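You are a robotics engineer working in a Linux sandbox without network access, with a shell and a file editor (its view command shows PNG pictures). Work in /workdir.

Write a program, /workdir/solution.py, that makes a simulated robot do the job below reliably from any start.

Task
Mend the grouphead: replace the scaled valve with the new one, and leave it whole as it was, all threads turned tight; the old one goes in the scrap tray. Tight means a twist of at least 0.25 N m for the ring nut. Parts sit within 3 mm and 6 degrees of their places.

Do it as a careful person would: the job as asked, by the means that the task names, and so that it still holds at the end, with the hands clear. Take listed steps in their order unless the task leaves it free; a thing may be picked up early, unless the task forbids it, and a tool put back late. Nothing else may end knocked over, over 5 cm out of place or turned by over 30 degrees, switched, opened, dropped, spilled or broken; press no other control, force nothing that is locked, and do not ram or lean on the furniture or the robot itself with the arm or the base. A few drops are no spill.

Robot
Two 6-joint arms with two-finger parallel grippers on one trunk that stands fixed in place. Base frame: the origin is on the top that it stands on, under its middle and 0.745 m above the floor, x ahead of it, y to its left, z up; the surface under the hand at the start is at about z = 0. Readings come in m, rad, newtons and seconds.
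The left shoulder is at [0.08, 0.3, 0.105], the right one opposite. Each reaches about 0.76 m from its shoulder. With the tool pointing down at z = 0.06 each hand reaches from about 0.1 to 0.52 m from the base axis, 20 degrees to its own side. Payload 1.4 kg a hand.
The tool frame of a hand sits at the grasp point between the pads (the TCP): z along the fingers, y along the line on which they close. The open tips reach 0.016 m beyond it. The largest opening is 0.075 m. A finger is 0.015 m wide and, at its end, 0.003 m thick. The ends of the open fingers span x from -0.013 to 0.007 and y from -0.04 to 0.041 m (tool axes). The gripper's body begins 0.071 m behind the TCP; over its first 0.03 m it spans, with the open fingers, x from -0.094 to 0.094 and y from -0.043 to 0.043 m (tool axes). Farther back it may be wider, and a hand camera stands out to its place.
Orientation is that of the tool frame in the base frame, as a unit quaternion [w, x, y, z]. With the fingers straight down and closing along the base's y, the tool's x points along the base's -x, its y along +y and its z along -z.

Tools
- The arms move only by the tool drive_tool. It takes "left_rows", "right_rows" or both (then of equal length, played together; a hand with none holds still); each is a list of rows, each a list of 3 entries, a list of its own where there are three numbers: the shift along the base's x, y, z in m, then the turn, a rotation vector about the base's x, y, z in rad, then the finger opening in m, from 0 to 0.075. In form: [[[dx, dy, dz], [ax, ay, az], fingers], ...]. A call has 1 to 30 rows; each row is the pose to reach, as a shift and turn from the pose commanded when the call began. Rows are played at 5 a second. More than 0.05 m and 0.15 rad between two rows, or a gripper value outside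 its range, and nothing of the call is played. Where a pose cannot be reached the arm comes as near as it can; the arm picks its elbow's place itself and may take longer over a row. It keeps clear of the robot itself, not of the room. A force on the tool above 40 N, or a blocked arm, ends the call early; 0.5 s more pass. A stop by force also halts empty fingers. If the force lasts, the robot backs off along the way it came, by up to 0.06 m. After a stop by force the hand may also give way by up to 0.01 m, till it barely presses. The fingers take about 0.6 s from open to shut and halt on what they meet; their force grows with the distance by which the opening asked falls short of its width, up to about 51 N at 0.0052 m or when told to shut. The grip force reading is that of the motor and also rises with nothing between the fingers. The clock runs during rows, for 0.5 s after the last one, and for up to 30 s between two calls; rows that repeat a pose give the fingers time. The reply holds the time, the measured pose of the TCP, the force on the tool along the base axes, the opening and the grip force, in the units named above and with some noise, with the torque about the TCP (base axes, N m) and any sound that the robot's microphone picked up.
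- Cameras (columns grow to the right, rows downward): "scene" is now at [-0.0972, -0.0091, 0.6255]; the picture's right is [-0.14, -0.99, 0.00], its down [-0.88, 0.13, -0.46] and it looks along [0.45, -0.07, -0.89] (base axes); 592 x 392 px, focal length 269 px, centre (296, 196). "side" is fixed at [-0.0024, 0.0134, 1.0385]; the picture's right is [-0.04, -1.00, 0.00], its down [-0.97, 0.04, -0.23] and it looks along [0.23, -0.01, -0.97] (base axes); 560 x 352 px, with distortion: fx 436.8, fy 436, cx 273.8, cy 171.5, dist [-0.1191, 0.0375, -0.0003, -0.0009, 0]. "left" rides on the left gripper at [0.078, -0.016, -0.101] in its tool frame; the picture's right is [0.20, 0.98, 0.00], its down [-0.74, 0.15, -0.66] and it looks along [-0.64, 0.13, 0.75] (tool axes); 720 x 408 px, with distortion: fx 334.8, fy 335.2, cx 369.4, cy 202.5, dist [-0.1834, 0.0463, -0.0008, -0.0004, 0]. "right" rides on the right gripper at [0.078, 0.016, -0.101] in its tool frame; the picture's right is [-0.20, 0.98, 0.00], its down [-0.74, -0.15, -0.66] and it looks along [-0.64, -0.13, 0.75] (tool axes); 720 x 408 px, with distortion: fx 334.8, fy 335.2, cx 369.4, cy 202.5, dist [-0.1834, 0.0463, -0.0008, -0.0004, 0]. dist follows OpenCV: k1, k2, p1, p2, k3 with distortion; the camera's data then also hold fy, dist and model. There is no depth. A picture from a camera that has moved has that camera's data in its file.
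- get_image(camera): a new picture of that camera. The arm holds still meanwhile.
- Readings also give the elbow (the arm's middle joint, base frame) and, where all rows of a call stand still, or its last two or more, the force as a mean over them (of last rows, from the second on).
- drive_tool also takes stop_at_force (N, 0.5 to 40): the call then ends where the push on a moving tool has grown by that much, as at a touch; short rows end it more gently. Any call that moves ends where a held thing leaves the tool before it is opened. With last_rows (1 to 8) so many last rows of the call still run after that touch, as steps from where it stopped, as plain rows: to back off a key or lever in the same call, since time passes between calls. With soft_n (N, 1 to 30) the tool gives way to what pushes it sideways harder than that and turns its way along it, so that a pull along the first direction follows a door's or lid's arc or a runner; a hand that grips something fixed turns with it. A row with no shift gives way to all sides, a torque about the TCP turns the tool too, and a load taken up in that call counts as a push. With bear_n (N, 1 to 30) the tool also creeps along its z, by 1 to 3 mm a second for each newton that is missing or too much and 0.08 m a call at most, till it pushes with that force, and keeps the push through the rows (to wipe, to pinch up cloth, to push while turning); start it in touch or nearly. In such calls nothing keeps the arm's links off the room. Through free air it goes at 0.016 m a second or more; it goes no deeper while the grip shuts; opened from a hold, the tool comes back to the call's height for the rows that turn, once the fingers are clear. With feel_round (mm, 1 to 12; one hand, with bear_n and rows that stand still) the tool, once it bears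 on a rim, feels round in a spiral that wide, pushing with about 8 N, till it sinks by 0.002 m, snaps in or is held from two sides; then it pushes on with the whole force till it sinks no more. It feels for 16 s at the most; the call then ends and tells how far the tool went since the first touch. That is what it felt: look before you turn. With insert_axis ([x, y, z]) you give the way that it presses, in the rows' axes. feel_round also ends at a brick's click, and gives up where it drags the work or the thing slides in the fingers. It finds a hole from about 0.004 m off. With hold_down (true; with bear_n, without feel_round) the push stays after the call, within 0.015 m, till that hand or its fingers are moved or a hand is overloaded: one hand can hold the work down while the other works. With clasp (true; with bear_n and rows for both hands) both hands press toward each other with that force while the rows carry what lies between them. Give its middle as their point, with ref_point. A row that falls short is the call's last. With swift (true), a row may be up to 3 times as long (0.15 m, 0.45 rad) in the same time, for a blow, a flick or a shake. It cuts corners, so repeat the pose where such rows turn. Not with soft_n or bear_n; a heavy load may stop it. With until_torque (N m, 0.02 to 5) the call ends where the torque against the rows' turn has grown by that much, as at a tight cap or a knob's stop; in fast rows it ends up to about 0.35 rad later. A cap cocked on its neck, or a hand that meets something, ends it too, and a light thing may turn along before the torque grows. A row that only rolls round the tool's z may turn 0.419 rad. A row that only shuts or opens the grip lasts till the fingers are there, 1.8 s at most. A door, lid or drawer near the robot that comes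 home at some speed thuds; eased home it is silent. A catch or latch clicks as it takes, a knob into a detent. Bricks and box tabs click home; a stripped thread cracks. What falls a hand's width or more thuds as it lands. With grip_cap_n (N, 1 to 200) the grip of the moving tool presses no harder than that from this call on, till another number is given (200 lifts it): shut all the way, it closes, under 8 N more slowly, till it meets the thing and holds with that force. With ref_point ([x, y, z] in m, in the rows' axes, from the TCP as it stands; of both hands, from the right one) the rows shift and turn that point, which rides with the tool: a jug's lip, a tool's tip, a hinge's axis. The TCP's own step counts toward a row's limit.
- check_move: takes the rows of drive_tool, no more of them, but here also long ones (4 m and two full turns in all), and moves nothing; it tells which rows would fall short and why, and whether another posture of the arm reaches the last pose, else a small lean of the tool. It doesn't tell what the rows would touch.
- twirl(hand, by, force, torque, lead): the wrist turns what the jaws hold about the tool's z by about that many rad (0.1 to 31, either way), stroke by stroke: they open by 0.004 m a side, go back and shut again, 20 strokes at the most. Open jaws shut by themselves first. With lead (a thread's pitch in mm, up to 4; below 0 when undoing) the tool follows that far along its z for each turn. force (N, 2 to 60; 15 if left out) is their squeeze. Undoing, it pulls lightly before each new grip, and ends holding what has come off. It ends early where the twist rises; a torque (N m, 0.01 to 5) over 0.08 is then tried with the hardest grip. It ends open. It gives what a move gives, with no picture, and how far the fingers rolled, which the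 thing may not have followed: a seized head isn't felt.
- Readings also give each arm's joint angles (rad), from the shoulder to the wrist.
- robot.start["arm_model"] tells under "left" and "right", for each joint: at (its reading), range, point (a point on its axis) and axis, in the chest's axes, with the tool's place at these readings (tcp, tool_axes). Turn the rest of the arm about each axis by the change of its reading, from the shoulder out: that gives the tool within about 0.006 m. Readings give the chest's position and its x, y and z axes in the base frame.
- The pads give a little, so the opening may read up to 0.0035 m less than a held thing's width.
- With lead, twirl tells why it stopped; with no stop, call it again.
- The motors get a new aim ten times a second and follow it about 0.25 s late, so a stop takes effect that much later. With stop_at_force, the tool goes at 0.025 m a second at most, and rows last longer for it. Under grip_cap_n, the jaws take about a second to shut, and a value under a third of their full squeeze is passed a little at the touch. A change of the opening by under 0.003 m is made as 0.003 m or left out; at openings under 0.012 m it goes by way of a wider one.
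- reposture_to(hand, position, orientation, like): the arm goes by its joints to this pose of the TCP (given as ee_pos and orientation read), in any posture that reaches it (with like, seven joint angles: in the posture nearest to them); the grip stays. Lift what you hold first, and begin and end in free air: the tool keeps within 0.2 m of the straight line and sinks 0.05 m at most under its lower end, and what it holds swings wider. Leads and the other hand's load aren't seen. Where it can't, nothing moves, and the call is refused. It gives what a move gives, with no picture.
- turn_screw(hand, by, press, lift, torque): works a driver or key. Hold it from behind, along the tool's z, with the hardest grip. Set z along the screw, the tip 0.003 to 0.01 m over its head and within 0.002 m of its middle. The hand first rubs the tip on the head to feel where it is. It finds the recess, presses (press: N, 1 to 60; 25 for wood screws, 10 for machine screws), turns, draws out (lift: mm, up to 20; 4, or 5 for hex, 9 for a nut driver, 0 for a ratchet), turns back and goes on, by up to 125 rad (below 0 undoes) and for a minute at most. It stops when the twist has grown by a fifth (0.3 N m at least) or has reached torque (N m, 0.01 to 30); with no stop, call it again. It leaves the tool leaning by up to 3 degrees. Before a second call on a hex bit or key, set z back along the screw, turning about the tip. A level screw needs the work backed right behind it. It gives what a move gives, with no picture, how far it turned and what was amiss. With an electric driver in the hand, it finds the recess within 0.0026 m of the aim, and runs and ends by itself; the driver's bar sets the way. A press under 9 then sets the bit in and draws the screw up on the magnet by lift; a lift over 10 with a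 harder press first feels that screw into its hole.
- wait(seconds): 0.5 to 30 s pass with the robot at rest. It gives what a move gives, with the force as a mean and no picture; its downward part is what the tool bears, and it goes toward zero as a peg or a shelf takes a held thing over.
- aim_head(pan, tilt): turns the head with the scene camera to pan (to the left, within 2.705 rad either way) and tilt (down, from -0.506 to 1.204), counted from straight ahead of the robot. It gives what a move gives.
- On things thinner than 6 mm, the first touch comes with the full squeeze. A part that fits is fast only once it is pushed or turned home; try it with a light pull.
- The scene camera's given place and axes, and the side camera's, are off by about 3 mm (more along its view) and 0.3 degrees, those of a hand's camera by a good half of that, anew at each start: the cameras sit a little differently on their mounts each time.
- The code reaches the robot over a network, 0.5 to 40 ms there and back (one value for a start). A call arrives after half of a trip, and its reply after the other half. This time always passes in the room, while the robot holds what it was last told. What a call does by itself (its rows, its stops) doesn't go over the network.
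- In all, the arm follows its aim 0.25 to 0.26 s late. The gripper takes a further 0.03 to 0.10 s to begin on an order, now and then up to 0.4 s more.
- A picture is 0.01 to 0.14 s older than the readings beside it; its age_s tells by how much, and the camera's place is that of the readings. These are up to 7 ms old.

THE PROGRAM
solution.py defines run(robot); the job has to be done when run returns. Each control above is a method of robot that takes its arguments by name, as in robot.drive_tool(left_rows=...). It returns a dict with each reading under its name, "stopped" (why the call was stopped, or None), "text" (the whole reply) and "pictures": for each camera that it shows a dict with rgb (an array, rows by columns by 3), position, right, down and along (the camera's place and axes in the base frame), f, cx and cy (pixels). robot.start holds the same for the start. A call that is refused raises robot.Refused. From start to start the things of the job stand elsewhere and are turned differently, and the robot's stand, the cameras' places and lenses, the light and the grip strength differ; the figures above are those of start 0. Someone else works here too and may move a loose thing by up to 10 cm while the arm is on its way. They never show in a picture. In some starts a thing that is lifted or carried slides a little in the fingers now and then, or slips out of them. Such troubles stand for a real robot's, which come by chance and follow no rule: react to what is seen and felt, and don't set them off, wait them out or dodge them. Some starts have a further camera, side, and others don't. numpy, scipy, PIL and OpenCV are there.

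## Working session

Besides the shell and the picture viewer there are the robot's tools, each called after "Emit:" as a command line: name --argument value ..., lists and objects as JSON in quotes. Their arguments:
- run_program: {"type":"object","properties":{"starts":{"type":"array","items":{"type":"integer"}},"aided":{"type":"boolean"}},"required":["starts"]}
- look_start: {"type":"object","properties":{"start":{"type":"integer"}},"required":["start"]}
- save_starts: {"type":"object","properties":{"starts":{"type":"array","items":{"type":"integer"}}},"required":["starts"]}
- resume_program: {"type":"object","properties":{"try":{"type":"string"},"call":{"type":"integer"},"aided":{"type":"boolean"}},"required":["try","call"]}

Start 0 reads:
clock: 0.0
left_ee_pos: [0.3975, 0.2943, 0.1161]
left_orientation: [-0.005, -0.002, 1.0, -0.006]
left_ft_force: [0.6, -0.6, -0.5]
left_ft_torque: [0.02, -0.03, -0.02]
left_opening: 0.0749
left_gripper_force: 0.1
left_joint angles: [0.009, 0.438, 0.0, 1.325, 1.388, 1.559, 0.012]
left_elbow: [0.192, 0.299, 0.3439]
right_ee_pos: [0.398, -0.2952, 0.1209]
right_orientation: [-0.011, 0.003, 1.0, 0.004]
right_ft_force: [-0.2, -0.4, -0.6]
right_ft_torque: [0.03, 0.0, -0.04]
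right_opening: 0.0749
right_gripper_force: 0.0
right_joint angles: [0.007, 0.454, 0.0, 1.286, 1.422, 1.562, 0.012]
right_elbow: [0.1959, -0.2992, 0.342]
chest position: [0.0001, -0.0001, 0.1049]
chest axes: [[1.0, 0.0, 0.0], [0.0, 1.0, 0.0], [0.0, 0.0, 1.0]]
head pan, tilt: [-0.143, 1.094]
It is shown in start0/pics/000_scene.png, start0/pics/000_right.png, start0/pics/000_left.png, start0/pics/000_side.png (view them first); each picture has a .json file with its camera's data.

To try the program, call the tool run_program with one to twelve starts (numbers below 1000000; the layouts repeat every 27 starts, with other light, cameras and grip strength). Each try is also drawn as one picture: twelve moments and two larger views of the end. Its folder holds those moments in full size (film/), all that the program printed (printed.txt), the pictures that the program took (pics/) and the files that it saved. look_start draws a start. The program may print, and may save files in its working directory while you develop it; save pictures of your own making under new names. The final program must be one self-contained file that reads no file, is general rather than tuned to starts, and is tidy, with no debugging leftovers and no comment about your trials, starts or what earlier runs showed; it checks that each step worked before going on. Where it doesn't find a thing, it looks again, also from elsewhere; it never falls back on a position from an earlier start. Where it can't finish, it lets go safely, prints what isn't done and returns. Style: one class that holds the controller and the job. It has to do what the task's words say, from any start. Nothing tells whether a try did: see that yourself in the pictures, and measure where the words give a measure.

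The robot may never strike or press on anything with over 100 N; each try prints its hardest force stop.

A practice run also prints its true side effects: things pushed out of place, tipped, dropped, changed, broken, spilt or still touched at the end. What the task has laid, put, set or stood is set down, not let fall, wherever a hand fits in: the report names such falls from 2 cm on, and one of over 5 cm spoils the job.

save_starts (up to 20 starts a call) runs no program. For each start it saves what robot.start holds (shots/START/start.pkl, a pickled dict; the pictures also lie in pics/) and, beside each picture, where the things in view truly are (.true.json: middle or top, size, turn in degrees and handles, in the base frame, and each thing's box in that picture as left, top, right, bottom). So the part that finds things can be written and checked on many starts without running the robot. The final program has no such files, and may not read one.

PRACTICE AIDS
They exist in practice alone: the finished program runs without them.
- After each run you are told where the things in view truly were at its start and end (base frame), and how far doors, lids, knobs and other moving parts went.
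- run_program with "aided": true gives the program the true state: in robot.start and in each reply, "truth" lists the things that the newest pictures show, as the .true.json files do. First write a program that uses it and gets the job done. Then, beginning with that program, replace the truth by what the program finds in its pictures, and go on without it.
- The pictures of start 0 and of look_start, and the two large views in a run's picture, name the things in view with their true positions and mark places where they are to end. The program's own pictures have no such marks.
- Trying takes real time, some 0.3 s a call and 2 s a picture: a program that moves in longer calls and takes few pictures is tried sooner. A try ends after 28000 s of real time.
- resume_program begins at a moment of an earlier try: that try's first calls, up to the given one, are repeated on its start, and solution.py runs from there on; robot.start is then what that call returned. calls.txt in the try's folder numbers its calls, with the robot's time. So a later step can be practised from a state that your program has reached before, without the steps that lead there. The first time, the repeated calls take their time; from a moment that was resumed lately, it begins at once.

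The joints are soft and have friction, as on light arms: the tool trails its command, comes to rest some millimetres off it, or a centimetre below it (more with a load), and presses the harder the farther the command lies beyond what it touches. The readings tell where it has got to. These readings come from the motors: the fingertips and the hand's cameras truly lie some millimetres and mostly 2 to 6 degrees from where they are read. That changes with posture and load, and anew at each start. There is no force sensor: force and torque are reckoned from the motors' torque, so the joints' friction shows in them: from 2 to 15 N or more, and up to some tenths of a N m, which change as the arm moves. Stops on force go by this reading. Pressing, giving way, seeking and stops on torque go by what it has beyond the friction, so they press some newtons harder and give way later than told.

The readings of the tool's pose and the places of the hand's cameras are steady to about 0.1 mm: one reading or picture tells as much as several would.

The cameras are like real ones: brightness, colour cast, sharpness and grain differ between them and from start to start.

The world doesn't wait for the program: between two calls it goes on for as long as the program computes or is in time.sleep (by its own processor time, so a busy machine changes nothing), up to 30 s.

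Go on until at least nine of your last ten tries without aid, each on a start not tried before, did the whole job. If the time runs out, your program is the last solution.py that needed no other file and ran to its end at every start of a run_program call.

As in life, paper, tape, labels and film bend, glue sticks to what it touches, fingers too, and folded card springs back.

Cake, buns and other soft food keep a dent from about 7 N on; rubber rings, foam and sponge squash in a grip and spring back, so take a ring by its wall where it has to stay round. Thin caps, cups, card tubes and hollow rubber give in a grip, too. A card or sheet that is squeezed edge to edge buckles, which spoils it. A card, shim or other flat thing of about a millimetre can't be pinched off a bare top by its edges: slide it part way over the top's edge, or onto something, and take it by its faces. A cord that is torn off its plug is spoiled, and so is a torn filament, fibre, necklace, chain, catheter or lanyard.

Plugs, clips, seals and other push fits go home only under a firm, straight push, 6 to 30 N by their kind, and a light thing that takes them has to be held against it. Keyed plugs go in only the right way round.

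```bash
cd /workdir; ls -laR . | head -50; for f in start0/pics/*.json; do echo $f; cat $f; echo; done; nproc; free -g; python3 --version; pip list 2>/dev/null
```

```text
.:
total 16
drwxr-xr-x  4 agent agent 4096 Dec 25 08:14 .
drwxr-xr-x 22 root  root  4096 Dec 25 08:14 ..
drwxr-xr-x  2 agent agent 4096 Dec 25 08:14 pics
drwxr-xr-x  3 agent agent 4096 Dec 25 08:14 start0

./pics:
total 8
drwxr-xr-x 2 agent agent 4096 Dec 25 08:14 .
drwxr-xr-x 4 agent agent 4096 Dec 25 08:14 ..

./start0:
total 12
drwxr-xr-x 3 agent agent 4096 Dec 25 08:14 .
drwxr-xr-x 4 agent agent 4096 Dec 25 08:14 ..
drwxr-xr-x 2 agent agent 4096 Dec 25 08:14 pics

./start0/pics:
total 1292
drwxr-xr-x 2 agent agent   4096 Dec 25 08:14 .
drwxr-xr-x 3 agent agent   4096 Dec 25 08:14 ..
-rw-r--r-- 1 agent agent    279 Jan  1  1970 000_left.json
-rw-r--r-- 1 agent agent 366675 Jan  1  1970 000_left.png
-rw-r--r-- 1 agent agent    278 Jan  1  1970 000_right.json
-rw-r--r-- 1 agent agent 352917 Jan  1  1970 000_right.png
-rw-r--r-- 1 agent agent    200 Jan  1  1970 000_scene.json
-rw-r--r-- 1 agent agent 313261 Jan  1  1970 000_scene.png
-rw-r--r-- 1 agent agent    280 Jan  1  1970 000_side.json
-rw-r--r-- 1 agent agent 255612 Jan  1  1970 000_side.png
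start0/pics/000_left.json
{"position": [0.3209, 0.2791, 0.2189], "right": [-0.2067, 0.9784, -0.0096], "down": [0.7441, 0.1636, 0.6477], "along": [0.6353, 0.1266, -0.7618], "f": 334.8, "cx": 369.4, "cy": 202.5, "fy": 335.2, "dist": [-0.1834, 0.0463, -0.0008, -0.0004, 0], "model": "radial", "age_s": 0.049}
start0/pics/000_right.json
{"position": [0.3229, -0.279, 0.2242], "right": [0.2078, 0.9781, 0.0055], "down": [0.751, -0.1631, 0.6398], "along": [0.6267, -0.1288, -0.7685], "f": 334.8, "cx": 369.4, "cy": 202.5, "fy": 335.2, "dist": [-0.1834, 0.0463, -0.0008, -0.0004, 0], "model": "radial", "age_s": 0.041}
start0/pics/000_scene.json
{"position": [-0.0972, -0.0091, 0.6255], "right": [-0.1422, -0.9898, 0.0], "down": [-0.8796, 0.1264, -0.4586], "along": [0.454, -0.0652, -0.8886], "f": 269.1, "cx": 296.0, "cy": 196.0, "age_s": 0.042}
start0/pics/000_side.json
{"position": [-0.0024, 0.0134, 1.0385], "right": [-0.0406, -0.9992, 0.0], "down": [-0.9716, 0.0395, -0.2334], "along": [0.2332, -0.0095, -0.9724], "f": 436.8, "cx": 273.8, "cy": 171.5, "fy": 436.0, "dist": [-0.1191, 0.0375, -0.0003, -0.0009, 0], "model": "radial", "age_s": 0.036}
2
               total        used        free      shared  buff/cache   available
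Mem:               3           0           3           0           0           3
Swap:              0           0           0
Python 3.13.15
```

View /workdir/start0/pics/000_scene.png

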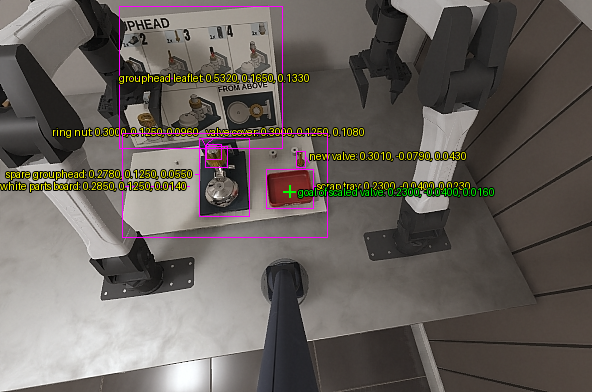

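View /workdir/start0/pics/000_right.png

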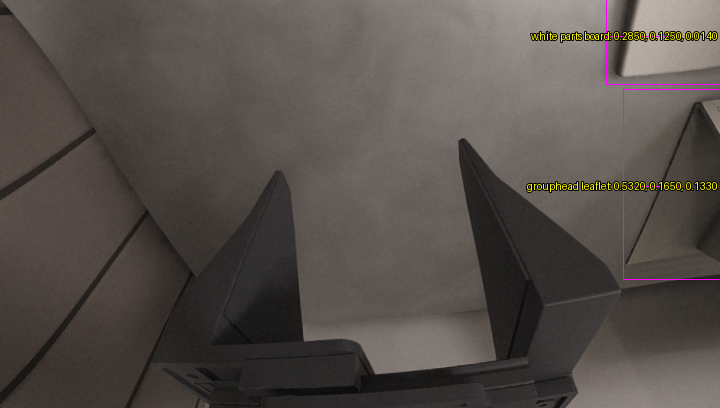

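View /workdir/start0/pics/000_left.png

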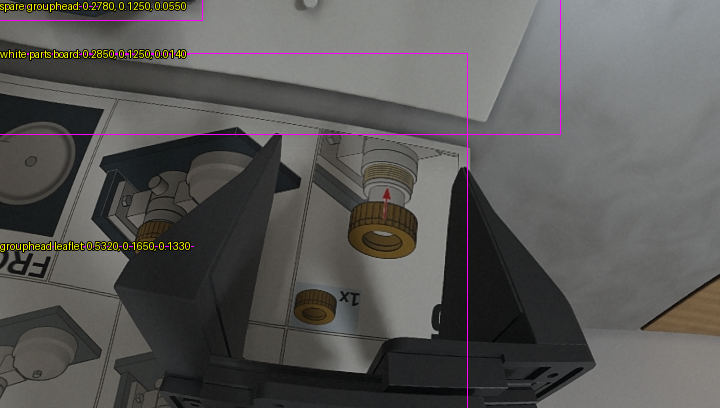

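View /workdir/start0/pics/000_side.png

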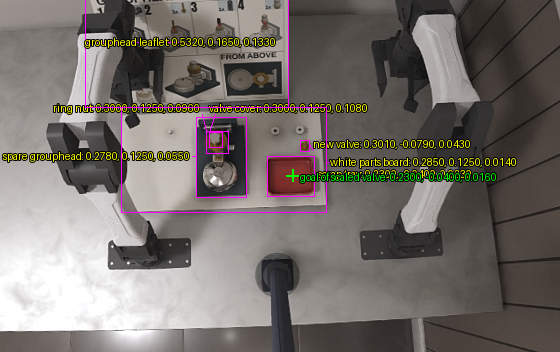

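Emit:
save_starts --starts '[0,1,2,3,4,5,6,7,8,9,10,11,12,13,14,15,16,17,18,19]'

```text
shots/0: start.pkl, pics/000_scene.true.json, pics/000_right.true.json, pics/000_left.true.json, pics/000_side.true.json
shots/1: start.pkl, pics/000_scene.true.json, pics/000_right.true.json, pics/000_left.true.json, pics/000_side.true.json
shots/2: start.pkl, pics/000_scene.true.json, pics/000_right.true.json, pics/000_left.true.json, pics/000_side.true.json
shots/3: start.pkl, pics/000_scene.true.json, pics/000_right.true.json, pics/000_left.true.json, pics/000_side.true.json
shots/4: start.pkl, pics/000_scene.true.json, pics/000_right.true.json, pics/000_left.true.json, pics/000_side.true.json
shots/5: start.pkl, pics/000_scene.true.json, pics/000_right.true.json, pics/000_left.true.json, pics/000_side.true.json
shots/6: start.pkl, pics/000_scene.true.json, pics/000_right.true.json, pics/000_left.true.json, pics/000_side.true.json
shots/7: start.pkl, pics/000_scene.true.json, pics/000_right.true.json, pics/000_left.true.json, pics/000_side.true.json
shots/8: start.pkl, pics/000_scene.true.json, pics/000_right.true.json, pics/000_left.true.json, pics/000_side.true.json
shots/9: start.pkl, pics/000_scene.true.json, pics/000_right.true.json, pics/000_left.true.json, pics/000_side.true.json
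shots/10: start.pkl, pics/000_scene.true.json, pics/000_right.true.json, pics/000_left.true.json, pics/000_side.true.json
shots/11: start.pkl, pics/000_scene.true.json, pics/000_right.true.json, pics/000_left.true.json, pics/000_side.true.json
shots/12: start.pkl, pics/000_scene.true.json, pics/000_right.true.json, pics/000_left.true.json, pics/000_side.true.json
shots/13: start.pkl, pics/000_scene.true.json, pics/000_right.true.json, pics/000_left.true.json, pics/000_side.true.json
shots/14: start.pkl, pics/000_scene.true.json, pics/000_right.true.json, pics/000_left.true.json, pics/000_side.true.json
shots/15: start.pkl, pics/000_scene.true.json, pics/000_right.true.json, pics/000_left.true.json, pics/000_side.true.json
shots/16: start.pkl, pics/000_scene.true.json, pics/000_right.true.json, pics/000_left.true.json, pics/000_side.true.json
shots/17: start.pkl, pics/000_scene.true.json, pics/000_right.true.json, pics/000_left.true.json, pics/000_side.true.json
shots/18: start.pkl, pics/000_scene.true.json, pics/000_right.true.json, pics/000_left.true.json, pics/000_side.true.json
shots/19: start.pkl, pics/000_scene.true.json, pics/000_right.true.json, pics/000_left.true.json, pics/000_side.true.json
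```

Emit:
save_starts --starts '[20,21,22,23,24,25,26]'

```text
shots/20: start.pkl, pics/000_scene.true.json, pics/000_right.true.json, pics/000_left.true.json, pics/000_side.true.json
shots/21: start.pkl, pics/000_scene.true.json, pics/000_right.true.json, pics/000_left.true.json, pics/000_side.true.json
shots/22: start.pkl, pics/000_scene.true.json, pics/000_right.true.json, pics/000_left.true.json, pics/000_side.true.json
shots/23: start.pkl, pics/000_scene.true.json, pics/000_right.true.json, pics/000_left.true.json, pics/000_side.true.json
shots/24: start.pkl, pics/000_scene.true.json, pics/000_right.true.json, pics/000_left.true.json, pics/000_side.true.json
shots/25: start.pkl, pics/000_scene.true.json, pics/000_right.true.json, pics/000_left.true.json, pics/000_side.true.json
shots/26: start.pkl, pics/000_scene.true.json, pics/000_right.true.json, pics/000_left.true.json, pics/000_side.true.json
```

```bash
cd /workdir; ls -R shots/0; cat shots/0/pics/000_scene.true.json; echo; python3 -c "
import pickle,numpy as np
d=pickle.load(open('shots/0/start.pkl','rb'))
for k,v in d.items():
    if k=='pictures':
        for c,p in v.items(): print(c,{a:(b.shape if hasattr(b,'shape') else b) for a,b in p.items()})
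    else: print(k,repr(v))
import cv2,scipy,PIL
print(np.__version__,cv2.__version__,scipy.__version__,PIL.__version__)
"; python3 -c "import matplotlib" ; python3 -c "import torch"; python3 -c "import mujoco"; python3 -c "import sklearn"; which gcc g++ cc
```

```text
shots/0:
pics
start.pkl

shots/0/pics:
000_left.json
000_left.png
000_left.true.json
000_right.json
000_right.png
000_right.true.json
000_scene.json
000_scene.png
000_scene.true.json
000_side.json
000_side.png
000_side.true.json
{"time_s": 0.0, "things": [{"name": "new valve", "centre": [0.301, -0.079, 0.043], "size": [0.022, 0.022, 0.062], "yaw": -7.0, "tilt": 0, "foot_top_z": [0.012, 0.074], "box": [296, 151, 305, 167]}, {"name": "valve cover", "centre": [0.3, 0.125, 0.108], "size": [0.035, 0.035, 0.046], "yaw": -90.0, "tilt": 0, "foot_top_z": [0.085, 0.131], "box": [206, 144, 221, 159]}, {"name": "ring nut", "centre": [0.3, 0.125, 0.096], "size": [0.048, 0.048, 0.019], "yaw": -90.0, "tilt": 0, "foot_top_z": [0.087, 0.106], "box": [205, 146, 227, 167]}, {"name": "scrap tray", "top": [0.23, -0.04, 0.016], "size": [0.1, 0.08], "yaw": 90.0}, {"name": "grouphead leaflet", "centre": [0.532, 0.165, 0.133], "size": [0.42, 0.193, 0.265], "yaw": -90.0, "tilt": 0, "foot_top_z": [0.0, 0.265], "box": [119, 6, 282, 148]}, {"name": "spare grouphead", "centre": [0.278, 0.125, 0.055], "size": [0.12, 0.175, 0.085], "yaw": -90.0, "tilt": 0, "foot_top_z": [0.012, 0.097], "box": [199, 138, 249, 216]}, {"name": "white parts board", "centre": [0.285, 0.125, 0.014], "size": [0.5, 0.25, 0.027], "yaw": -90.0, "tilt": 0, "foot_top_z": [0.0, 0.027], "box": [122, 133, 327, 237]}, {"name": "scrap tray", "centre": [0.23, -0.04, 0.023], "size": [0.11, 0.09, 0.022], "yaw": -90.0, "tilt": 0, "foot_top_z": [0.012, 0.034], "box": [266, 169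, 313, 208]}]}
stopped None
text 'clock: 0.0\nleft_ee_pos: [0.3975, 0.2943, 0.1161]\nleft_orientation: [-0.005, -0.002, 1.0, -0.006]\nleft_ft_force: [0.6, -0.6, -0.5]\nleft_ft_torque: [0.02, -0.03, -0.02]\nleft_opening: 0.0749\nleft_gripper_force: 0.1\nleft_joint angles: [0.009, 0.438, 0.0, 1.325, 1.388, 1.559, 0.012]\nleft_elbow: [0.192, 0.299, 0.3439]\nright_ee_pos: [0.398, -0.2952, 0.1209]\nright_orientation: [-0.011, 0.003, 1.0, 0.004]\nright_ft_force: [-0.2, -0.4, -0.6]\nright_ft_torque: [0.03, 0.0, -0.04]\nright_opening: 0.0749\nright_gripper_force: 0.0\nright_joint angles: [0.007, 0.454, 0.0, 1.286, 1.422, 1.562, 0.012]\nright_elbow: [0.1959, -0.2992, 0.342]\nchest position: [0.0001, -0.0001, 0.1049]\nchest axes: [[1.0, 0.0, 0.0], [0.0, 1.0, 0.0], [0.0, 0.0, 1.0]]\nhead pan, tilt: [-0.143, 1.094]'
clock 0.0
left_ee_pos [0.3975, 0.2943, 0.1161]
left_orientation [-0.005, -0.002, 1.0, -0.006]
left_ft_force [0.6, -0.6, -0.5]
left_ft_torque [0.02, -0.03, -0.02]
left_opening 0.0749
left_gripper_force 0.1
left_joint angles [0.009, 0.438, 0.0, 1.325, 1.388, 1.559, 0.012]
left_elbow [0.192, 0.299, 0.3439]
right_ee_pos [0.398, -0.2952, 0.1209]
right_orientation [-0.011, 0.003, 1.0, 0.004]
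right_ft_force [-0.2, -0.4, -0.6]
right_ft_torque [0.03, 0.0, -0.04]
right_opening 0.0749
right_gripper_force 0.0
right_joint angles [0.007, 0.454, 0.0, 1.286, 1.422, 1.562, 0.012]
right_elbow [0.1959, -0.2992, 0.342]
chest position [0.0001, -0.0001, 0.1049]
chest axes [[1.0, 0.0, 0.0], [0.0, 1.0, 0.0], [0.0, 0.0, 1.0]]
head pan, tilt [-0.143, 1.094]
scene {'position': (3,), 'right': (3,), 'down': (3,), 'along': (3,), 'f': 269.1, 'cx': 296.0, 'cy': 196.0, 'age_s': 0.042, 'rgb': (392, 592, 3)}
right {'position': (3,), 'right': (3,), 'down': (3,), 'along': (3,), 'f': 334.8, 'cx': 369.4, 'cy': 202.5, 'fy': 335.2, 'dist': (5,), 'model': 'radial', 'age_s': 0.041, 'rgb': (408, 720, 3)}
left {'position': (3,), 'right': (3,), 'down': (3,), 'along': (3,), 'f': 334.8, 'cx': 369.4, 'cy': 202.5, 'fy': 335.2, 'dist': (5,), 'model': 'radial', 'age_s': 0.049, 'rgb': (408, 720, 3)}
side {'position': (3,), 'right': (3,), 'down': (3,), 'along': (3,), 'f': 436.8, 'cx': 273.8, 'cy': 171.5, 'fy': 436.0, 'dist': (5,), 'model': 'radial', 'age_s': 0.036, 'rgb': (352, 560, 3)}
arm_model {'left': {'at': [0.0089, 0.4386, 0.0, 1.32558, 1.38806, 1.55823, 0.01257], 'range': [[-2.58309, 3.01942], [-1.53589, 2.05949], [0.0, 0.0], [0.03491, 3.05433], [-1.53589, 1.53589], [0.03491, 3.10669], [-2.05949, 2.05949]], 'point': [[0.06, 0.3, -0.0409], [0.08, 0.2998, 0.0], [0.08, 0.2998, 0.0], [0.1921, 0.2988, 0.2391], [0.444, 0.2965, 0.2509], [0.4828, 0.2962, 0.1765], [0.4429, 0.2961, 0.1416]], 'axis': [[0.0, 0.0, -1.0], [0.009, 1.0, 0.0], [0.0, 0.0, 0.0], [0.009, 1.0, 0.0], [0.009, 1.0, 0.0], [0.9999, -0.009, -0.0105], [0.0106, 0.0125, 0.9999]], 'slides': [False, False, False, False, False, False, False], 'tcp': [0.3975, 0.2943, 0.0111], 'tool_axes': [[-0.9999, -0.0036, 0.0106], [-0.0038, 0.9999, -0.0124], [-0.0106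, -0.0125, -0.9999]]}, 'right': {'at': [0.00733, 0.45326, 0.0, 1.28701, 1.42262, 1.5612, 0.01222], 'range': [[-2.58309, 3.01942], [-1.53589, 2.05949], [0.0, 0.0], [0.03491, 3.05433], [-1.53589, 1.53589], [0.03491, 3.10669], [-2.05949, 2.05949]], 'point': [[0.06, -0.3, -0.0409], [0.08, -0.2998, 0.0], [0.08, -0.2998, 0.0], [0.1956, -0.299, 0.2374], [0.4472, -0.2972, 0.2552], [0.4851, -0.2969, 0.1804], [0.4449, -0.2969, 0.1459]], 'axis': [[0.0, 0.0, 1.0], [-0.0073, 1.0, 0.0], [0.0, 0.0, 0.0], [-0.0073, 1.0, 0.0], [-0.0073, 1.0, 0.0], [-0.9997, -0.0073, 0.0213], [-0.0214, 0.0094, -0.9997]], 'slides': [False, False, False, False, False, False, False], 'tcp': [0.3981, -0.2954, 0.0159], 'tool_axes': [[-0.9998, 0.005, 0.0214], [0.0052, 0.9999, 0.0093], [-0.0214, 0.0094, -0.9997]]}}
2.3.5 4.12.0 1.16.1 12.3.0Traceback (most recent call last):
  File "<string>", line 1, in <module>
    import matplotlib
ModuleNotFoundError: No module named 'matplotlib'
Traceback (most recent call last):
  File "<string>", line 1, in <module>
    import torch
ModuleNotFoundError: No module named 'torch'
Traceback (most recent call last):
  File "<string>", line 1, in <module>
    import sklearn
ModuleNotFoundError: No module named 'sklearn'
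which: no gcc in (/usr/local/sbin:/usr/local/bin:/usr/sbin:/usr/bin:/sbin:/bin)
which: no g++ in (/usr/local/sbin:/usr/local/bin:/usr/sbin:/usr/bin:/sbin:/bin)
which: no cc in (/usr/local/sbin:/usr/local/bin:/usr/sbin:/usr/bin:/sbin:/bin)
```

```bash
cd /workdir; mkdir -p tmp; python3 -c "
import pickle,numpy as np,json,cv2,glob
for s in range(27):
    d=pickle.load(open(f'shots/{s}/start.pkl','rb'))
    T={}
    for f in glob.glob(f'shots/{s}/pics/*.true.json'):
        for t in json.load(open(f))['things']:
            if 'centre' in t: T[t['name']]=t
    print(s,list(d['pictures']),d['left_ee_pos'],d['right_ee_pos'],d['head pan, tilt'], d['pictures']['scene']['position'])
    for k,t in T.items(): print('    ',k,t['centre'],t['size'],t['yaw'],t['tilt'],t['foot_top_z'])
" | head -150
python3 -c "
import pickle,numpy as np,cv2
d=pickle.load(open('/workdir/shots/0/start.pkl','rb'))
im=d['pictures']['scene']['rgb'][0:250,100:350]
cv2.imwrite('/workdir/tmp/a.png',cv2.resize(im[...,::-1],None,fx=4,fy=4,interpolation=cv2.INTER_CUBIC))
"
```

```text
0 ['scene', 'right', 'left', 'side'] [0.3975, 0.2943, 0.1161] [0.398, -0.2952, 0.1209] [-0.143, 1.094] [-0.0972 -0.0091  0.6255]
     new valve [0.301, -0.079, 0.043] [0.022, 0.022, 0.062] -7.0 0 [0.012, 0.074]
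     valve cover [0.3, 0.125, 0.108] [0.035, 0.035, 0.046] -90.0 0 [0.085, 0.131]
     ring nut [0.3, 0.125, 0.096] [0.048, 0.048, 0.019] -90.0 0 [0.087, 0.106]
     grouphead leaflet [0.532, 0.165, 0.133] [0.42, 0.193, 0.265] -90.0 0 [0.0, 0.265]
     spare grouphead [0.278, 0.125, 0.055] [0.12, 0.175, 0.085] -90.0 0 [0.012, 0.097]
     white parts board [0.285, 0.125, 0.014] [0.5, 0.25, 0.027] -90.0 0 [0.0, 0.027]
     scrap tray [0.23, -0.04, 0.023] [0.11, 0.09, 0.022] -90.0 0 [0.012, 0.034]
1 ['scene', 'right', 'left', 'side'] [0.3976, 0.295, 0.115] [0.3978, -0.2945, 0.1205] [0.258, 1.112] [-0.0997  0.0159  0.6244]
     new valve [0.4, -0.05, 0.043] [0.022, 0.022, 0.062] -139.0 0 [0.012, 0.074]
     valve cover [0.35, 0.175, 0.108] [0.035, 0.035, 0.046] -90.0 0 [0.085, 0.131]
     ring nut [0.35, 0.175, 0.096] [0.048, 0.048, 0.019] -90.0 0 [0.087, 0.106]
     spare grouphead [0.328, 0.175, 0.055] [0.12, 0.175, 0.085] -90.0 0 [0.012, 0.097]
     white parts board [0.335, 0.175, 0.014] [0.5, 0.25, 0.027] -90.0 0 [0.0, 0.027]
     grouphead leaflet [0.623, 0.316, 0.133] [0.42, 0.193, 0.265] -90.0 0 [0.0, 0.265]
     scrap tray [0.28, 0.01, 0.023] [0.11, 0.09, 0.022] -90.0 0 [0.012, 0.034]
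2 ['scene', 'right', 'left', 'side'] [0.3995, 0.295, 0.1121] [0.3951, -0.2952, 0.1256] [-0.01, 0.96] [-0.0878 -0.0008  0.6347]
     new valve [0.41, -0.05, 0.017] [0.022, 0.022, 0.062] -146.0 115 [-0.007, 0.041]
     valve cover [0.3, 0.125, 0.108] [0.035, 0.035, 0.046] -90.0 0 [0.085, 0.131]
     ring nut [0.3, 0.125, 0.096] [0.048, 0.048, 0.019] -90.0 0 [0.087, 0.106]
     grouphead leaflet [0.544, 0.22, 0.133] [0.42, 0.193, 0.265] -85.0 0 [0.0, 0.265]
     spare grouphead [0.278, 0.125, 0.055] [0.12, 0.175, 0.085] -90.0 0 [0.012, 0.097]
     white parts board [0.285, 0.125, 0.014] [0.5, 0.25, 0.027] -90.0 0 [0.0, 0.027]
     scrap tray [0.256, -0.009, 0.023] [0.11, 0.09, 0.022] -92.0 0 [0.012, 0.034]
3 ['scene', 'right', 'left', 'side'] [0.3973, 0.2953, 0.1181] [0.3957, -0.2951, 0.124] [0.028, 0.986] [-0.0895  0.002   0.6327]
     new valve [0.394, 0.092, 0.043] [0.022, 0.022, 0.062] 66.0 0 [0.012, 0.074]
     valve cover [0.3, 0.075, 0.108] [0.035, 0.035, 0.046] -90.0 0 [0.085, 0.131]
     ring nut [0.3, 0.075, 0.096] [0.048, 0.048, 0.019] -90.0 0 [0.087, 0.106]
     grouphead leaflet [0.571, 0.162, 0.133] [0.42, 0.193, 0.265] -90.0 0 [0.0, 0.265]
     spare grouphead [0.278, 0.075, 0.055] [0.12, 0.175, 0.085] -90.0 0 [0.012, 0.097]
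     white parts board [0.285, 0.075, 0.014] [0.5, 0.25, 0.027] -90.0 0 [0.0, 0.027]
     scrap tray [0.23, -0.09, 0.023] [0.11, 0.09, 0.022] -90.0 0 [0.012, 0.034]
4 ['scene', 'right', 'left', 'side'] [0.3957, 0.2945, 0.1159] [0.3981, -0.295, 0.1206] [-0.278, 0.99] [-0.0924 -0.0192  0.6325]
     new valve [0.375, -0.19, 0.043] [0.022, 0.022, 0.062] -53.0 0 [0.012, 0.074]
     valve cover [0.3, 0.025, 0.108] [0.035, 0.035, 0.046] -90.0 0 [0.085, 0.131]
     ring nut [0.3, 0.025, 0.096] [0.048, 0.048, 0.019] -90.0 0 [0.087, 0.106]
     grouphead leaflet [0.549, 0.185, 0.133] [0.42, 0.193, 0.265] -92.0 0 [0.0, 0.265]
     scrap tray [0.23, -0.14, 0.023] [0.11, 0.09, 0.022] -90.0 0 [0.012, 0.034]
     spare grouphead [0.278, 0.025, 0.055] [0.12, 0.175, 0.085] -90.0 0 [0.012, 0.097]
     white parts board [0.285, 0.025, 0.014] [0.5, 0.25, 0.027] -90.0 0 [0.0, 0.027]
5 ['scene', 'right', 'left', 'side'] [0.3934, 0.2957, 0.1189] [0.3987, -0.2949, 0.1201] [-0.396, 1.052] [-0.0988 -0.0256  0.6283]
     new valve [0.438, -0.079, 0.009] [0.022, 0.022, 0.062] 60.0 99 [-0.011, 0.029]
     valve cover [0.3, 0.075, 0.108] [0.035, 0.035, 0.046] -90.0 0 [0.085, 0.131]
     ring nut [0.3, 0.075, 0.096] [0.048, 0.048, 0.019] -90.0 0 [0.087, 0.106]
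     grouphead leaflet [0.553, 0.143, 0.133] [0.42, 0.193, 0.265] -87.0 0 [0.0, 0.265]
     spare grouphead [0.278, 0.075, 0.055] [0.12, 0.175, 0.085] -90.0 0 [0.012, 0.097]
     white parts board [0.285, 0.075, 0.014] [0.5, 0.25, 0.027] -90.0 0 [0.0, 0.027]
     scrap tray [0.23, -0.09, 0.023] [0.11, 0.09, 0.022] -90.0 0 [0.012, 0.034]
6 ['scene', 'right', 'left', 'side'] [0.399, 0.2945, 0.1056] [0.3984, -0.2946, 0.1211] [-0.393, 1.134] [-0.104  -0.0232  0.623 ]
     new valve [0.325, -0.041, 0.043] [0.022, 0.022, 0.062] 50.0 0 [0.012, 0.074]
     valve cover [0.3, 0.075, 0.108] [0.035, 0.035, 0.046] -90.0 0 [0.085, 0.131]
     ring nut [0.3, 0.075, 0.096] [0.048, 0.048, 0.019] -90.0 0 [0.087, 0.106]
     grouphead leaflet [0.539, 0.236, 0.133] [0.42, 0.193, 0.265] -93.0 0 [0.0, 0.265]
     spare grouphead [0.278, 0.075, 0.055] [0.12, 0.175, 0.085] -90.0 0 [0.012, 0.097]
     white parts board [0.285, 0.075, 0.014] [0.5, 0.25, 0.027] -90.0 0 [0.0, 0.027]
     scrap tray [0.23, -0.09, 0.023] [0.11, 0.09, 0.022] -90.0 0 [0.012, 0.034]
7 ['scene', 'right', 'left', 'side'] [0.3967, 0.2951, 0.114] [0.399, -0.2942, 0.1198] [0.082, 1.023] [-0.0921  0.0056  0.6302]
     new valve [0.384, -0.05, 0.043] [0.022, 0.022, 0.062] -158.0 0 [0.012, 0.074]
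     valve cover [0.35, 0.125, 0.108] [0.035, 0.035, 0.046] -90.0 0 [0.085, 0.131]
     ring nut [0.35, 0.125, 0.096] [0.048, 0.048, 0.019] -90.0 0 [0.087, 0.106]
     spare grouphead [0.328, 0.125, 0.055] [0.12, 0.175, 0.085] -90.0 0 [0.012, 0.097]
     white parts board [0.335, 0.125, 0.014] [0.5, 0.25, 0.027] -90.0 0 [0.0, 0.027]
     grouphead leaflet [0.602, 0.215, 0.133] [0.42, 0.193, 0.265] -85.0 0 [0.0, 0.265]
     scrap tray [0.28, -0.04, 0.023] [0.11, 0.09, 0.022] -90.0 0 [0.012, 0.034]
8 ['scene', 'right', 'left', 'side'] [0.3916, 0.2948, 0.118] [0.3977, -0.2946, 0.1207] [-0.269, 1.136] [-0.1016 -0.016   0.6228]
     new valve [0.415, 0.015, 0.043] [0.022, 0.022, 0.062] 78.0 0 [0.012, 0.074]
     valve cover [0.35, 0.125, 0.108] [0.035, 0.035, 0.046] -90.0 0 [0.085, 0.131]
     ring nut [0.35, 0.125, 0.096] [0.048, 0.048, 0.019] -90.0 0 [0.087, 0.106]
     spare grouphead [0.328, 0.125, 0.055] [0.12, 0.175, 0.085] -90.0 0 [0.012, 0.097]
     white parts board [0.335, 0.125, 0.014] [0.5, 0.25, 0.027] -90.0 0 [0.0, 0.027]
     grouphead leaflet [0.611, 0.258, 0.133] [0.42, 0.193, 0.265] -88.0 0 [0.0, 0.265]
     scrap tray [0.309, -0.017, 0.023] [0.11, 0.09, 0.022] 16.0 0 [0.012, 0.034]
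9 ['scene', 'right', 'left', 'side'] [0.3962, 0.2951, 0.1154] [0.3978, -0.2953, 0.1205] [-0.065, 1.056] [-0.094  -0.0043  0.628 ]
     new valve [0.389, 0.012, 0.043] [0.022, 0.022, 0.062] -136.0 0 [0.012, 0.074]
     valve cover [0.3, 0.125, 0.108] [0.035, 0.035, 0.046] -90.0 0 [0.085, 0.131]
     ring nut [0.3, 0.125, 0.096] [0.048, 0.048, 0.019] -90.0 0 [0.087, 0.106]
     spare grouphead [0.278, 0.125, 0.055] [0.12, 0.175, 0.085] -90.0 0 [0.012, 0.097]
     grouphead leaflet [0.541, 0.12, 0.133] [0.42, 0.193, 0.265] -90.0 0 [0.0, 0.265]
     white parts board [0.285, 0.125, 0.014] [0.5, 0.25, 0.027] -90.0 0 [0.0, 0.027]
     scrap tray [0.269, -0.037, 0.023] [0.11, 0.09, 0.022] 38.0 0 [0.012, 0.034]
10 ['scene', 'right', 'left', 'side'] [0.3943, 0.2946, 0.1201] [0.3983, -0.2944, 0.1205] [-0.108, 0.824] [-0.0809 -0.0085  0.645 ]
     new valve [0.358, -0.1, 0.043] [0.022, 0.022, 0.062] -109.0 0 [0.012, 0.074]
     valve cover [0.35, 0.025, 0.108] [0.035, 0.035, 0.046] -90.0 0 [0.085, 0.131]
     ring nut [0.35, 0.025, 0.096] [0.048, 0.048, 0.019] -90.0 0 [0.087, 0.106]
     scrap tray [0.28, -0.14, 0.023] [0.11, 0.09, 0.022] -90.0 0 [0.012, 0.034]
     spare grouphead [0.328, 0.025, 0.055] [0.12, 0.175, 0.085] -90.0 0 [0.012, 0.097]
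     grouphead leaflet [0.602, 0.086, 0.133] [0.42, 0.193, 0.265] -93.0 0 [0.0, 0.265]
     white parts board [0.335, 0.025, 0.014] [0.5, 0.25, 0.027] -90.0 0 [0.0, 0.027]
11 ['scene', 'right', 'left', 'side'] [0.3977, 0.2969, 0.1103] [0.4001, -0.2945, 0.1201] [0.019, 1.079] [-0.0955  0.0012  0.6265]
     new valve [0.381, -0.152, 0.043] [0.022, 0.022, 0.062] -60.0 0 [0.012, 0.074]
     valve cover [0.3, 0.075, 0.108] [0.035, 0.035, 0.046] -90.0 0 [0.085, 0.131]
     ring nut [0.3, 0.075, 0.096] [0.048, 0.048, 0.019] -90.0 0 [0.087, 0.106]
     grouphead leaflet [0.544, 0.243, 0.133] [0.42, 0.193, 0.265] -93.0 0 [0.0, 0.265]
     spare grouphead [0.278, 0.075, 0.055] [0.12, 0.175, 0.085] -90.0 0 [0.012, 0.097]
     white parts board [0.285, 0.075, 0.014] [0.5, 0.25, 0.027] -90.0 0 [0.0, 0.027]
     scrap tray [0.25, -0.091, 0.023] [0.11, 0.09, 0.022] -111.0 0 [0.012, 0.034]
12 ['scene', 'right', 'left', 'side'] [0.399, 0.2952, 0.1186] [0.3951, -0.2945, 0.1239] [-0.023, 0.998] [-0.0902 -0.0015  0.6319]
     new valve [0.44, -0.095, 0.043] [0.022, 0.022, 0.062] 90.0 0 [0.012, 0.074]
     valve cover [0.35, 0.125, 0.108] [0.035, 0.035, 0.046] -90.0 0 [0.085, 0.131]
     ring nut [0.35, 0.125, 0.096] [0.048, 0.048, 0.019] -90.0 0 [0.087, 0.106]
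     spare grouphead [0.328, 0.125, 0.055] [0.12, 0.175, 0.085] -90.0 0 [0.012, 0.097]
     white parts board [0.335, 0.125, 0.014] [0.5, 0.25, 0.027] -90.0 0 [0.0, 0.027]
     grouphead leaflet [0.59, 0.159, 0.133] [0.42, 0.193, 0.265] -86.0 0 [0.0, 0.265]
     scrap tray [0.28, -0.04, 0.023] [0.11, 0.09, 0.022] -90.0 0 [0.012, 0.034]
13 ['scene', 'right', 'left', 'side'] [0.3972, 0.2945, 0.116] [0.3986, -0.295, 0.1206] [-0.201, 0.831] [-0.0825 -0.0158  0.6443]
     new valve [0.448, 0.049, 0.043] [0.022, 0.022, 0.062] -37.0 0 [0.012, 0.074]
     valve cover [0.35, 0.125, 0.108] [0.035, 0.035, 0.046] -90.0 0 [0.085, 0.131]
     ring nut [0.35, 0.125, 0.096] [0.048, 0.048, 0.019] -90.0 0 [0.087, 0.106]
     spare grouphead [0.328, 0.125, 0.055] [0.12, 0.175, 0.085] -90.0 0 [0.012, 0.097]
     white parts board [0.335, 0.125, 0.014] [0.5, 0.25, 0.027] -90.0 0 [0.0, 0.027]
     grouphead leaflet [0.594, 0.137, 0.133] [0.42, 0.193, 0.265] -92.0 0 [0.0, 0.265]
     scrap tray [0.28, -0.04, 0.023] [0.11, 0.09, 0.022] -90.0 0 [0.012, 0.034]
14 ['scene', 'right', 'left', 'side'] [0.3943, 0.2949, 0.1191] [0.4001, -0.2953, 0.1199] [-0.412, 1.178] [-0.1072 -0.0231  0.6205]
     new valve [0.324, -0.069, 0.043] [0.022, 0.022, 0.062] 178.0 0 [0.012, 0.074]
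     valve cover [0.3, 0.075, 0.108] [0.035, 0.035, 0.046] -90.0 0 [0.085, 0.131]
     ring nut [0.3, 0.075, 0.096] [0.048, 0.048, 0.019] -90.0 0 [0.087, 0.106]
     grouphead leaflet [0.563, 0.121, 0.133] [0.42, 0.193, 0.265] -90.0 0 [0.0, 0.265]
     spare grouphead [0.278, 0.075, 0.055] [0.12, 0.175, 0.085] -90.0 0 [0.012, 0.097]
     white parts board [0.285, 0.075, 0.014] [0.5, 0.25, 0.027] -90.0 0 [0.0, 0.027]
     scrap tray [0.23, -0.09, 0.023] [0.11, 0.09, 0.022] -90.0 0 [0.012, 0.034]
15 ['scene', 'right', 'left', 'side'] [0.398, 0.2949, 0.1158] [0.3979, -0.2952, 0.1214] [0.002, 0.956] [-8.770e-02  2.000e-04  6.349e-01]
     new valve [0.415, -0.076, 0.043] [0.022, 0.022, 0.062] 32.0 0 [0.012, 0.074]
     valve cover [0.35, 0.125, 0.108] [0.035, 0.035, 0.046] -90.0 0 [0.085, 0.131]
     ring nut [0.35, 0.125, 0.096] [0.048, 0.048, 0.019] -90.0 0 [0.087, 0.106]
     spare grouphead [0.328, 0.125, 0.055] [0.12, 0.175, 0.085] -90.0 0 [0.012, 0.097]
     grouphead leaflet [0.602, 0.279, 0.133] [0.42, 0.193, 0.265] -92.0 0 [0.0, 0.265]
     white parts board [0.335, 0.125, 0.014] [0.5, 0.25, 0.027] -90.0 0 [0.0, 0.027]
     scrap tray [0.28, -0.04, 0.023] [0.11, 0.09, 0.022] -90.0 0 [0.012, 0.034]
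16 ['scene', 'right', 'left', 'side'] [0.3919, 0.2945, 0.1167] [0.3992, -0.2945, 0.1211] [-0.136, 0.869] [-0.0835 -0.0105  0.6415]
     new valve [0.357, -0.092, 0.043] [0.022, 0.022, 0.062] 6.0 0 [0.012, 0.074]
     valve cover [0.35, 0.125, 0.108] [0.035, 0.035, 0.046] -90.0 0 [0.085, 0.131]
     ring nut [0.35, 0.125, 0.096] [0.048, 0.048, 0.019] -90.0 0 [0.087, 0.106]
     spare grouphead [0.328, 0.125, 0.055] [0.12, 0.175, 0.085] -90.0 0 [0.012, 0.097]
     white parts board [0.335, 0.125, 0.014] [0.5, 0.25, 0.027] -90.0 0 [0.0, 0.027]
     grouphead leaflet [0.593, 0.118, 0.133] [0.42, 0.193, 0.265] -93.0 0 [0.0, 0.265]
     scrap tray [0.28, -0.04, 0.023] [0.11, 0.09, 0.022] -90.0 0 [0.012, 0.034]
17 ['scene', 'right', 'left', 'side'] [0.3985, 0.295, 0.1149] [0.3979, -0.294, 0.1207] [-0.063, 0.988] [-0.0898 -0.0045  0.6326]
     new valve [0.441, -0.09, 0.043] [0.022, 0.022, 0.062] -89.0 0 [0.012, 0.074]
     valve cover [0.35, 0.125, 0.108] [0.035, 0.035, 0.046] -90.0 0 [0.085, 0.131]
     ring nut [0.35, 0.125, 0.096] [0.048, 0.048, 0.019] -90.0 0 [0.087, 0.106]
     spare grouphead [0.328, 0.125, 0.055] [0.12, 0.175, 0.085] -90.0 0 [0.012, 0.097]
     grouphead leaflet [0.594, 0.212, 0.133] [0.42, 0.193, 0.265] -93.0 0 [0.0, 0.265]
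     white parts board [0.335, 0.125, 0.014] [0.5, 0.25, 0.027] -90.0 0 [0.0, 0.027]
     scrap tray [0.311, -0.059, 0.023] [0.11, 0.09, 0.022] -70.0 0 [0.012, 0.034]
18 ['scene', 'right', 'left', 'side'] [0.3993, 0.2946, 0.1166] [0.3988, -0.2944, 0.1211] [-0.185, 1.019] [-0.0927 -0.0125  0.6305]
     new valve [0.414, -0.097, 0.031] [0.022, 0.022, 0.062] 28.0 0 [0.0, 0.062]
     valve cover [0.3, 0.075, 0.108] [0.035, 0.035, 0.046] -90.0 0 [0.085, 0.131]
     ring nut [0.3, 0.075, 0.096] [0.048, 0.048, 0.019] -90.0 0 [0.087, 0.106]
     grouphead leaflet [0.549, 0.192, 0.133] [0.42, 0.193, 0.265] -88.0 0 [0.0, 0.265]
     spare grouphead [0.278, 0.075, 0.055] [0.12, 0.175, 0.085] -90.0 0 [0.012, 0.097]Exception ignored on flushing sys.stdout:
BrokenPipeError: [Errno 32] Broken pipe
```

View /workdir/tmp/a.png

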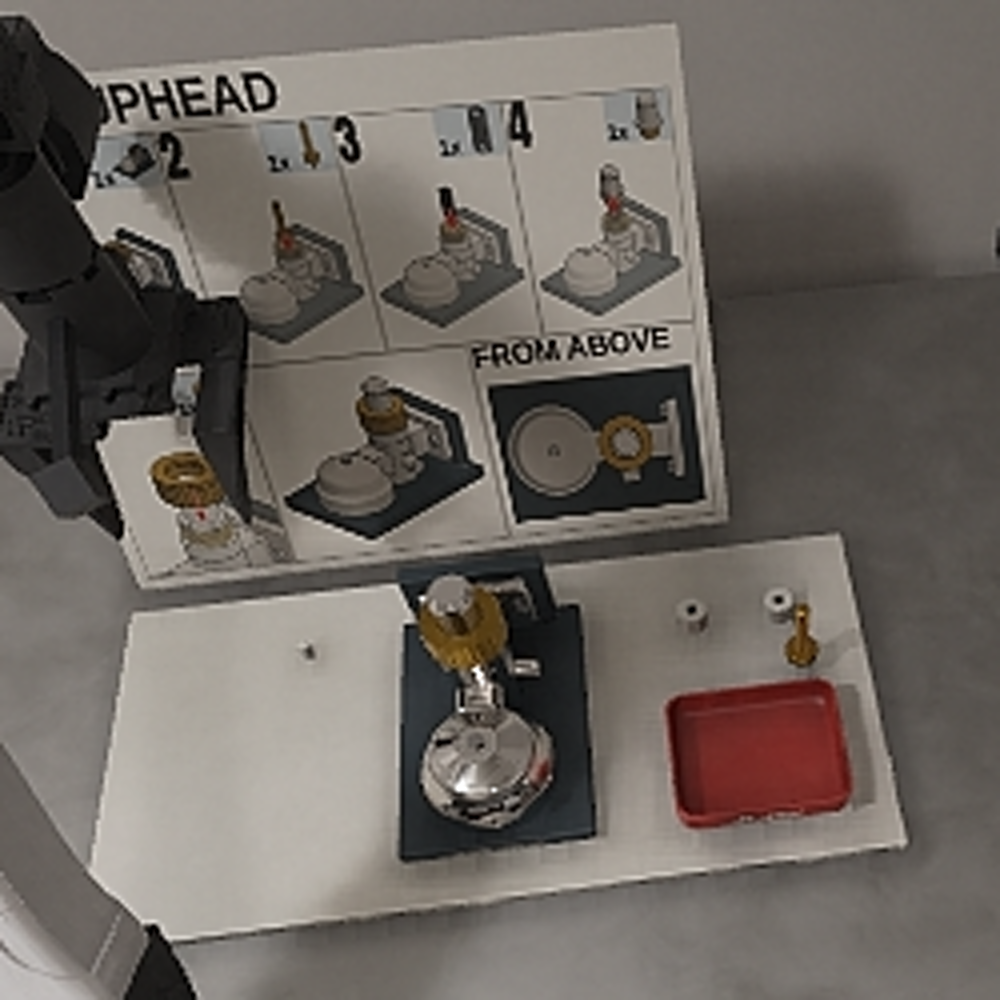

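```bash
cd /workdir; python3 -c "
import pickle,numpy as np,json,cv2,glob
ims=[]
for s in range(27):
    d=pickle.load(open(f'shots/{s}/start.pkl','rb'))
    T={}
    for f in glob.glob(f'shots/{s}/pics/*.true.json'):
        for t in json.load(open(f))['things']:
            if 'centre' in t: T[t['name']]=t
    v=T['new valve'];n=T['ring nut'];tr=T['scrap tray'];l=T['grouphead leaflet']
    print(s,len(d['pictures']),'nut',n['centre'],n['yaw'],'valve',v['centre'],v['yaw'],v['tilt'],'tray',tr['centre'][:2],tr['yaw'],'leaf',l['centre'][:2],l['yaw'],[k for k in T if k not in ('new valve','ring nut','scrap tray','grouphead leaflet','valve cover','spare grouphead','white parts board')])
    im=d['pictures']['scene']['rgb'][...,::-1].copy()
    cv2.putText(im,str(s),(10,380),0,1,(0,255,0),2)
    ims.append(im)
for k in range(3):
    cv2.imwrite(f'tmp/m{k}.png',np.vstack([np.hstack(ims[k*9+r*3:k*9+r*3+3]) for r in range(3)]))
"
```

```text
0 4 nut [0.3, 0.125, 0.096] -90.0 valve [0.301, -0.079, 0.043] -7.0 0 tray [0.23, -0.04] -90.0 leaf [0.532, 0.165] -90.0 []
1 4 nut [0.35, 0.175, 0.096] -90.0 valve [0.4, -0.05, 0.043] -139.0 0 tray [0.28, 0.01] -90.0 leaf [0.623, 0.316] -90.0 []
2 4 nut [0.3, 0.125, 0.096] -90.0 valve [0.41, -0.05, 0.017] -146.0 115 tray [0.256, -0.009] -92.0 leaf [0.544, 0.22] -85.0 []
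3 4 nut [0.3, 0.075, 0.096] -90.0 valve [0.394, 0.092, 0.043] 66.0 0 tray [0.23, -0.09] -90.0 leaf [0.571, 0.162] -90.0 []
4 4 nut [0.3, 0.025, 0.096] -90.0 valve [0.375, -0.19, 0.043] -53.0 0 tray [0.23, -0.14] -90.0 leaf [0.549, 0.185] -92.0 []
5 4 nut [0.3, 0.075, 0.096] -90.0 valve [0.438, -0.079, 0.009] 60.0 99 tray [0.23, -0.09] -90.0 leaf [0.553, 0.143] -87.0 []
6 4 nut [0.3, 0.075, 0.096] -90.0 valve [0.325, -0.041, 0.043] 50.0 0 tray [0.23, -0.09] -90.0 leaf [0.539, 0.236] -93.0 []
7 4 nut [0.35, 0.125, 0.096] -90.0 valve [0.384, -0.05, 0.043] -158.0 0 tray [0.28, -0.04] -90.0 leaf [0.602, 0.215] -85.0 []
8 4 nut [0.35, 0.125, 0.096] -90.0 valve [0.415, 0.015, 0.043] 78.0 0 tray [0.309, -0.017] 16.0 leaf [0.611, 0.258] -88.0 []
9 4 nut [0.3, 0.125, 0.096] -90.0 valve [0.389, 0.012, 0.043] -136.0 0 tray [0.269, -0.037] 38.0 leaf [0.541, 0.12] -90.0 []
10 4 nut [0.35, 0.025, 0.096] -90.0 valve [0.358, -0.1, 0.043] -109.0 0 tray [0.28, -0.14] -90.0 leaf [0.602, 0.086] -93.0 []
11 4 nut [0.3, 0.075, 0.096] -90.0 valve [0.381, -0.152, 0.043] -60.0 0 tray [0.25, -0.091] -111.0 leaf [0.544, 0.243] -93.0 []
12 4 nut [0.35, 0.125, 0.096] -90.0 valve [0.44, -0.095, 0.043] 90.0 0 tray [0.28, -0.04] -90.0 leaf [0.59, 0.159] -86.0 []
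13 4 nut [0.35, 0.125, 0.096] -90.0 valve [0.448, 0.049, 0.043] -37.0 0 tray [0.28, -0.04] -90.0 leaf [0.594, 0.137] -92.0 []
14 4 nut [0.3, 0.075, 0.096] -90.0 valve [0.324, -0.069, 0.043] 178.0 0 tray [0.23, -0.09] -90.0 leaf [0.563, 0.121] -90.0 []
15 4 nut [0.35, 0.125, 0.096] -90.0 valve [0.415, -0.076, 0.043] 32.0 0 tray [0.28, -0.04] -90.0 leaf [0.602, 0.279] -92.0 []
16 4 nut [0.35, 0.125, 0.096] -90.0 valve [0.357, -0.092, 0.043] 6.0 0 tray [0.28, -0.04] -90.0 leaf [0.593, 0.118] -93.0 []
17 4 nut [0.35, 0.125, 0.096] -90.0 valve [0.441, -0.09, 0.043] -89.0 0 tray [0.311, -0.059] -70.0 leaf [0.594, 0.212] -93.0 []
18 4 nut [0.3, 0.075, 0.096] -90.0 valve [0.414, -0.097, 0.031] 28.0 0 tray [0.252, -0.087] -26.0 leaf [0.549, 0.192] -88.0 []
19 4 nut [0.3, 0.075, 0.096] -90.0 valve [0.388, -0.091, 0.043] 153.0 0 tray [0.23, -0.09] -90.0 leaf [0.548, 0.196] -84.0 []
20 4 nut [0.35, 0.025, 0.096] -90.0 valve [0.38, -0.209, 0.043] -97.0 0 tray [0.328, -0.117] 104.0 leaf [0.608, 0.036] -88.0 []
21 4 nut [0.35, 0.125, 0.096] -90.0 valve [0.38, -0.194, 0.009] 76.0 99 tray [0.28, -0.04] -90.0 leaf [0.608, 0.232] -92.0 []
22 4 nut [0.35, 0.125, 0.096] -90.0 valve [0.392, -0.108, 0.043] 179.0 0 tray [0.28, -0.04] -90.0 leaf [0.581, 0.27] -90.0 []
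23 4 nut [0.35, -0.025, 0.096] -90.0 valve [0.367, -0.226, 0.043] 32.0 0 tray [0.28, -0.19] -90.0 leaf [0.599, 0.065] -90.0 []
24 4 nut [0.3, 0.075, 0.096] -90.0 valve [0.36, -0.067, 0.021] 159.0 99 tray [0.23, -0.09] -90.0 leaf [0.531, 0.112] -88.0 []
25 4 nut [0.3, 0.075, 0.096] -90.0 valve [0.411, -0.141, 0.017] 78.0 115 tray [0.23, -0.09] -90.0 leaf [0.531, 0.218] -90.0 []
26 4 nut [0.3, 0.025, 0.096] -90.0 valve [0.251, -0.321, 0.009] -28.0 99 tray [0.247, -0.131] -108.0 leaf [0.55, 0.096] -94.0 []
```

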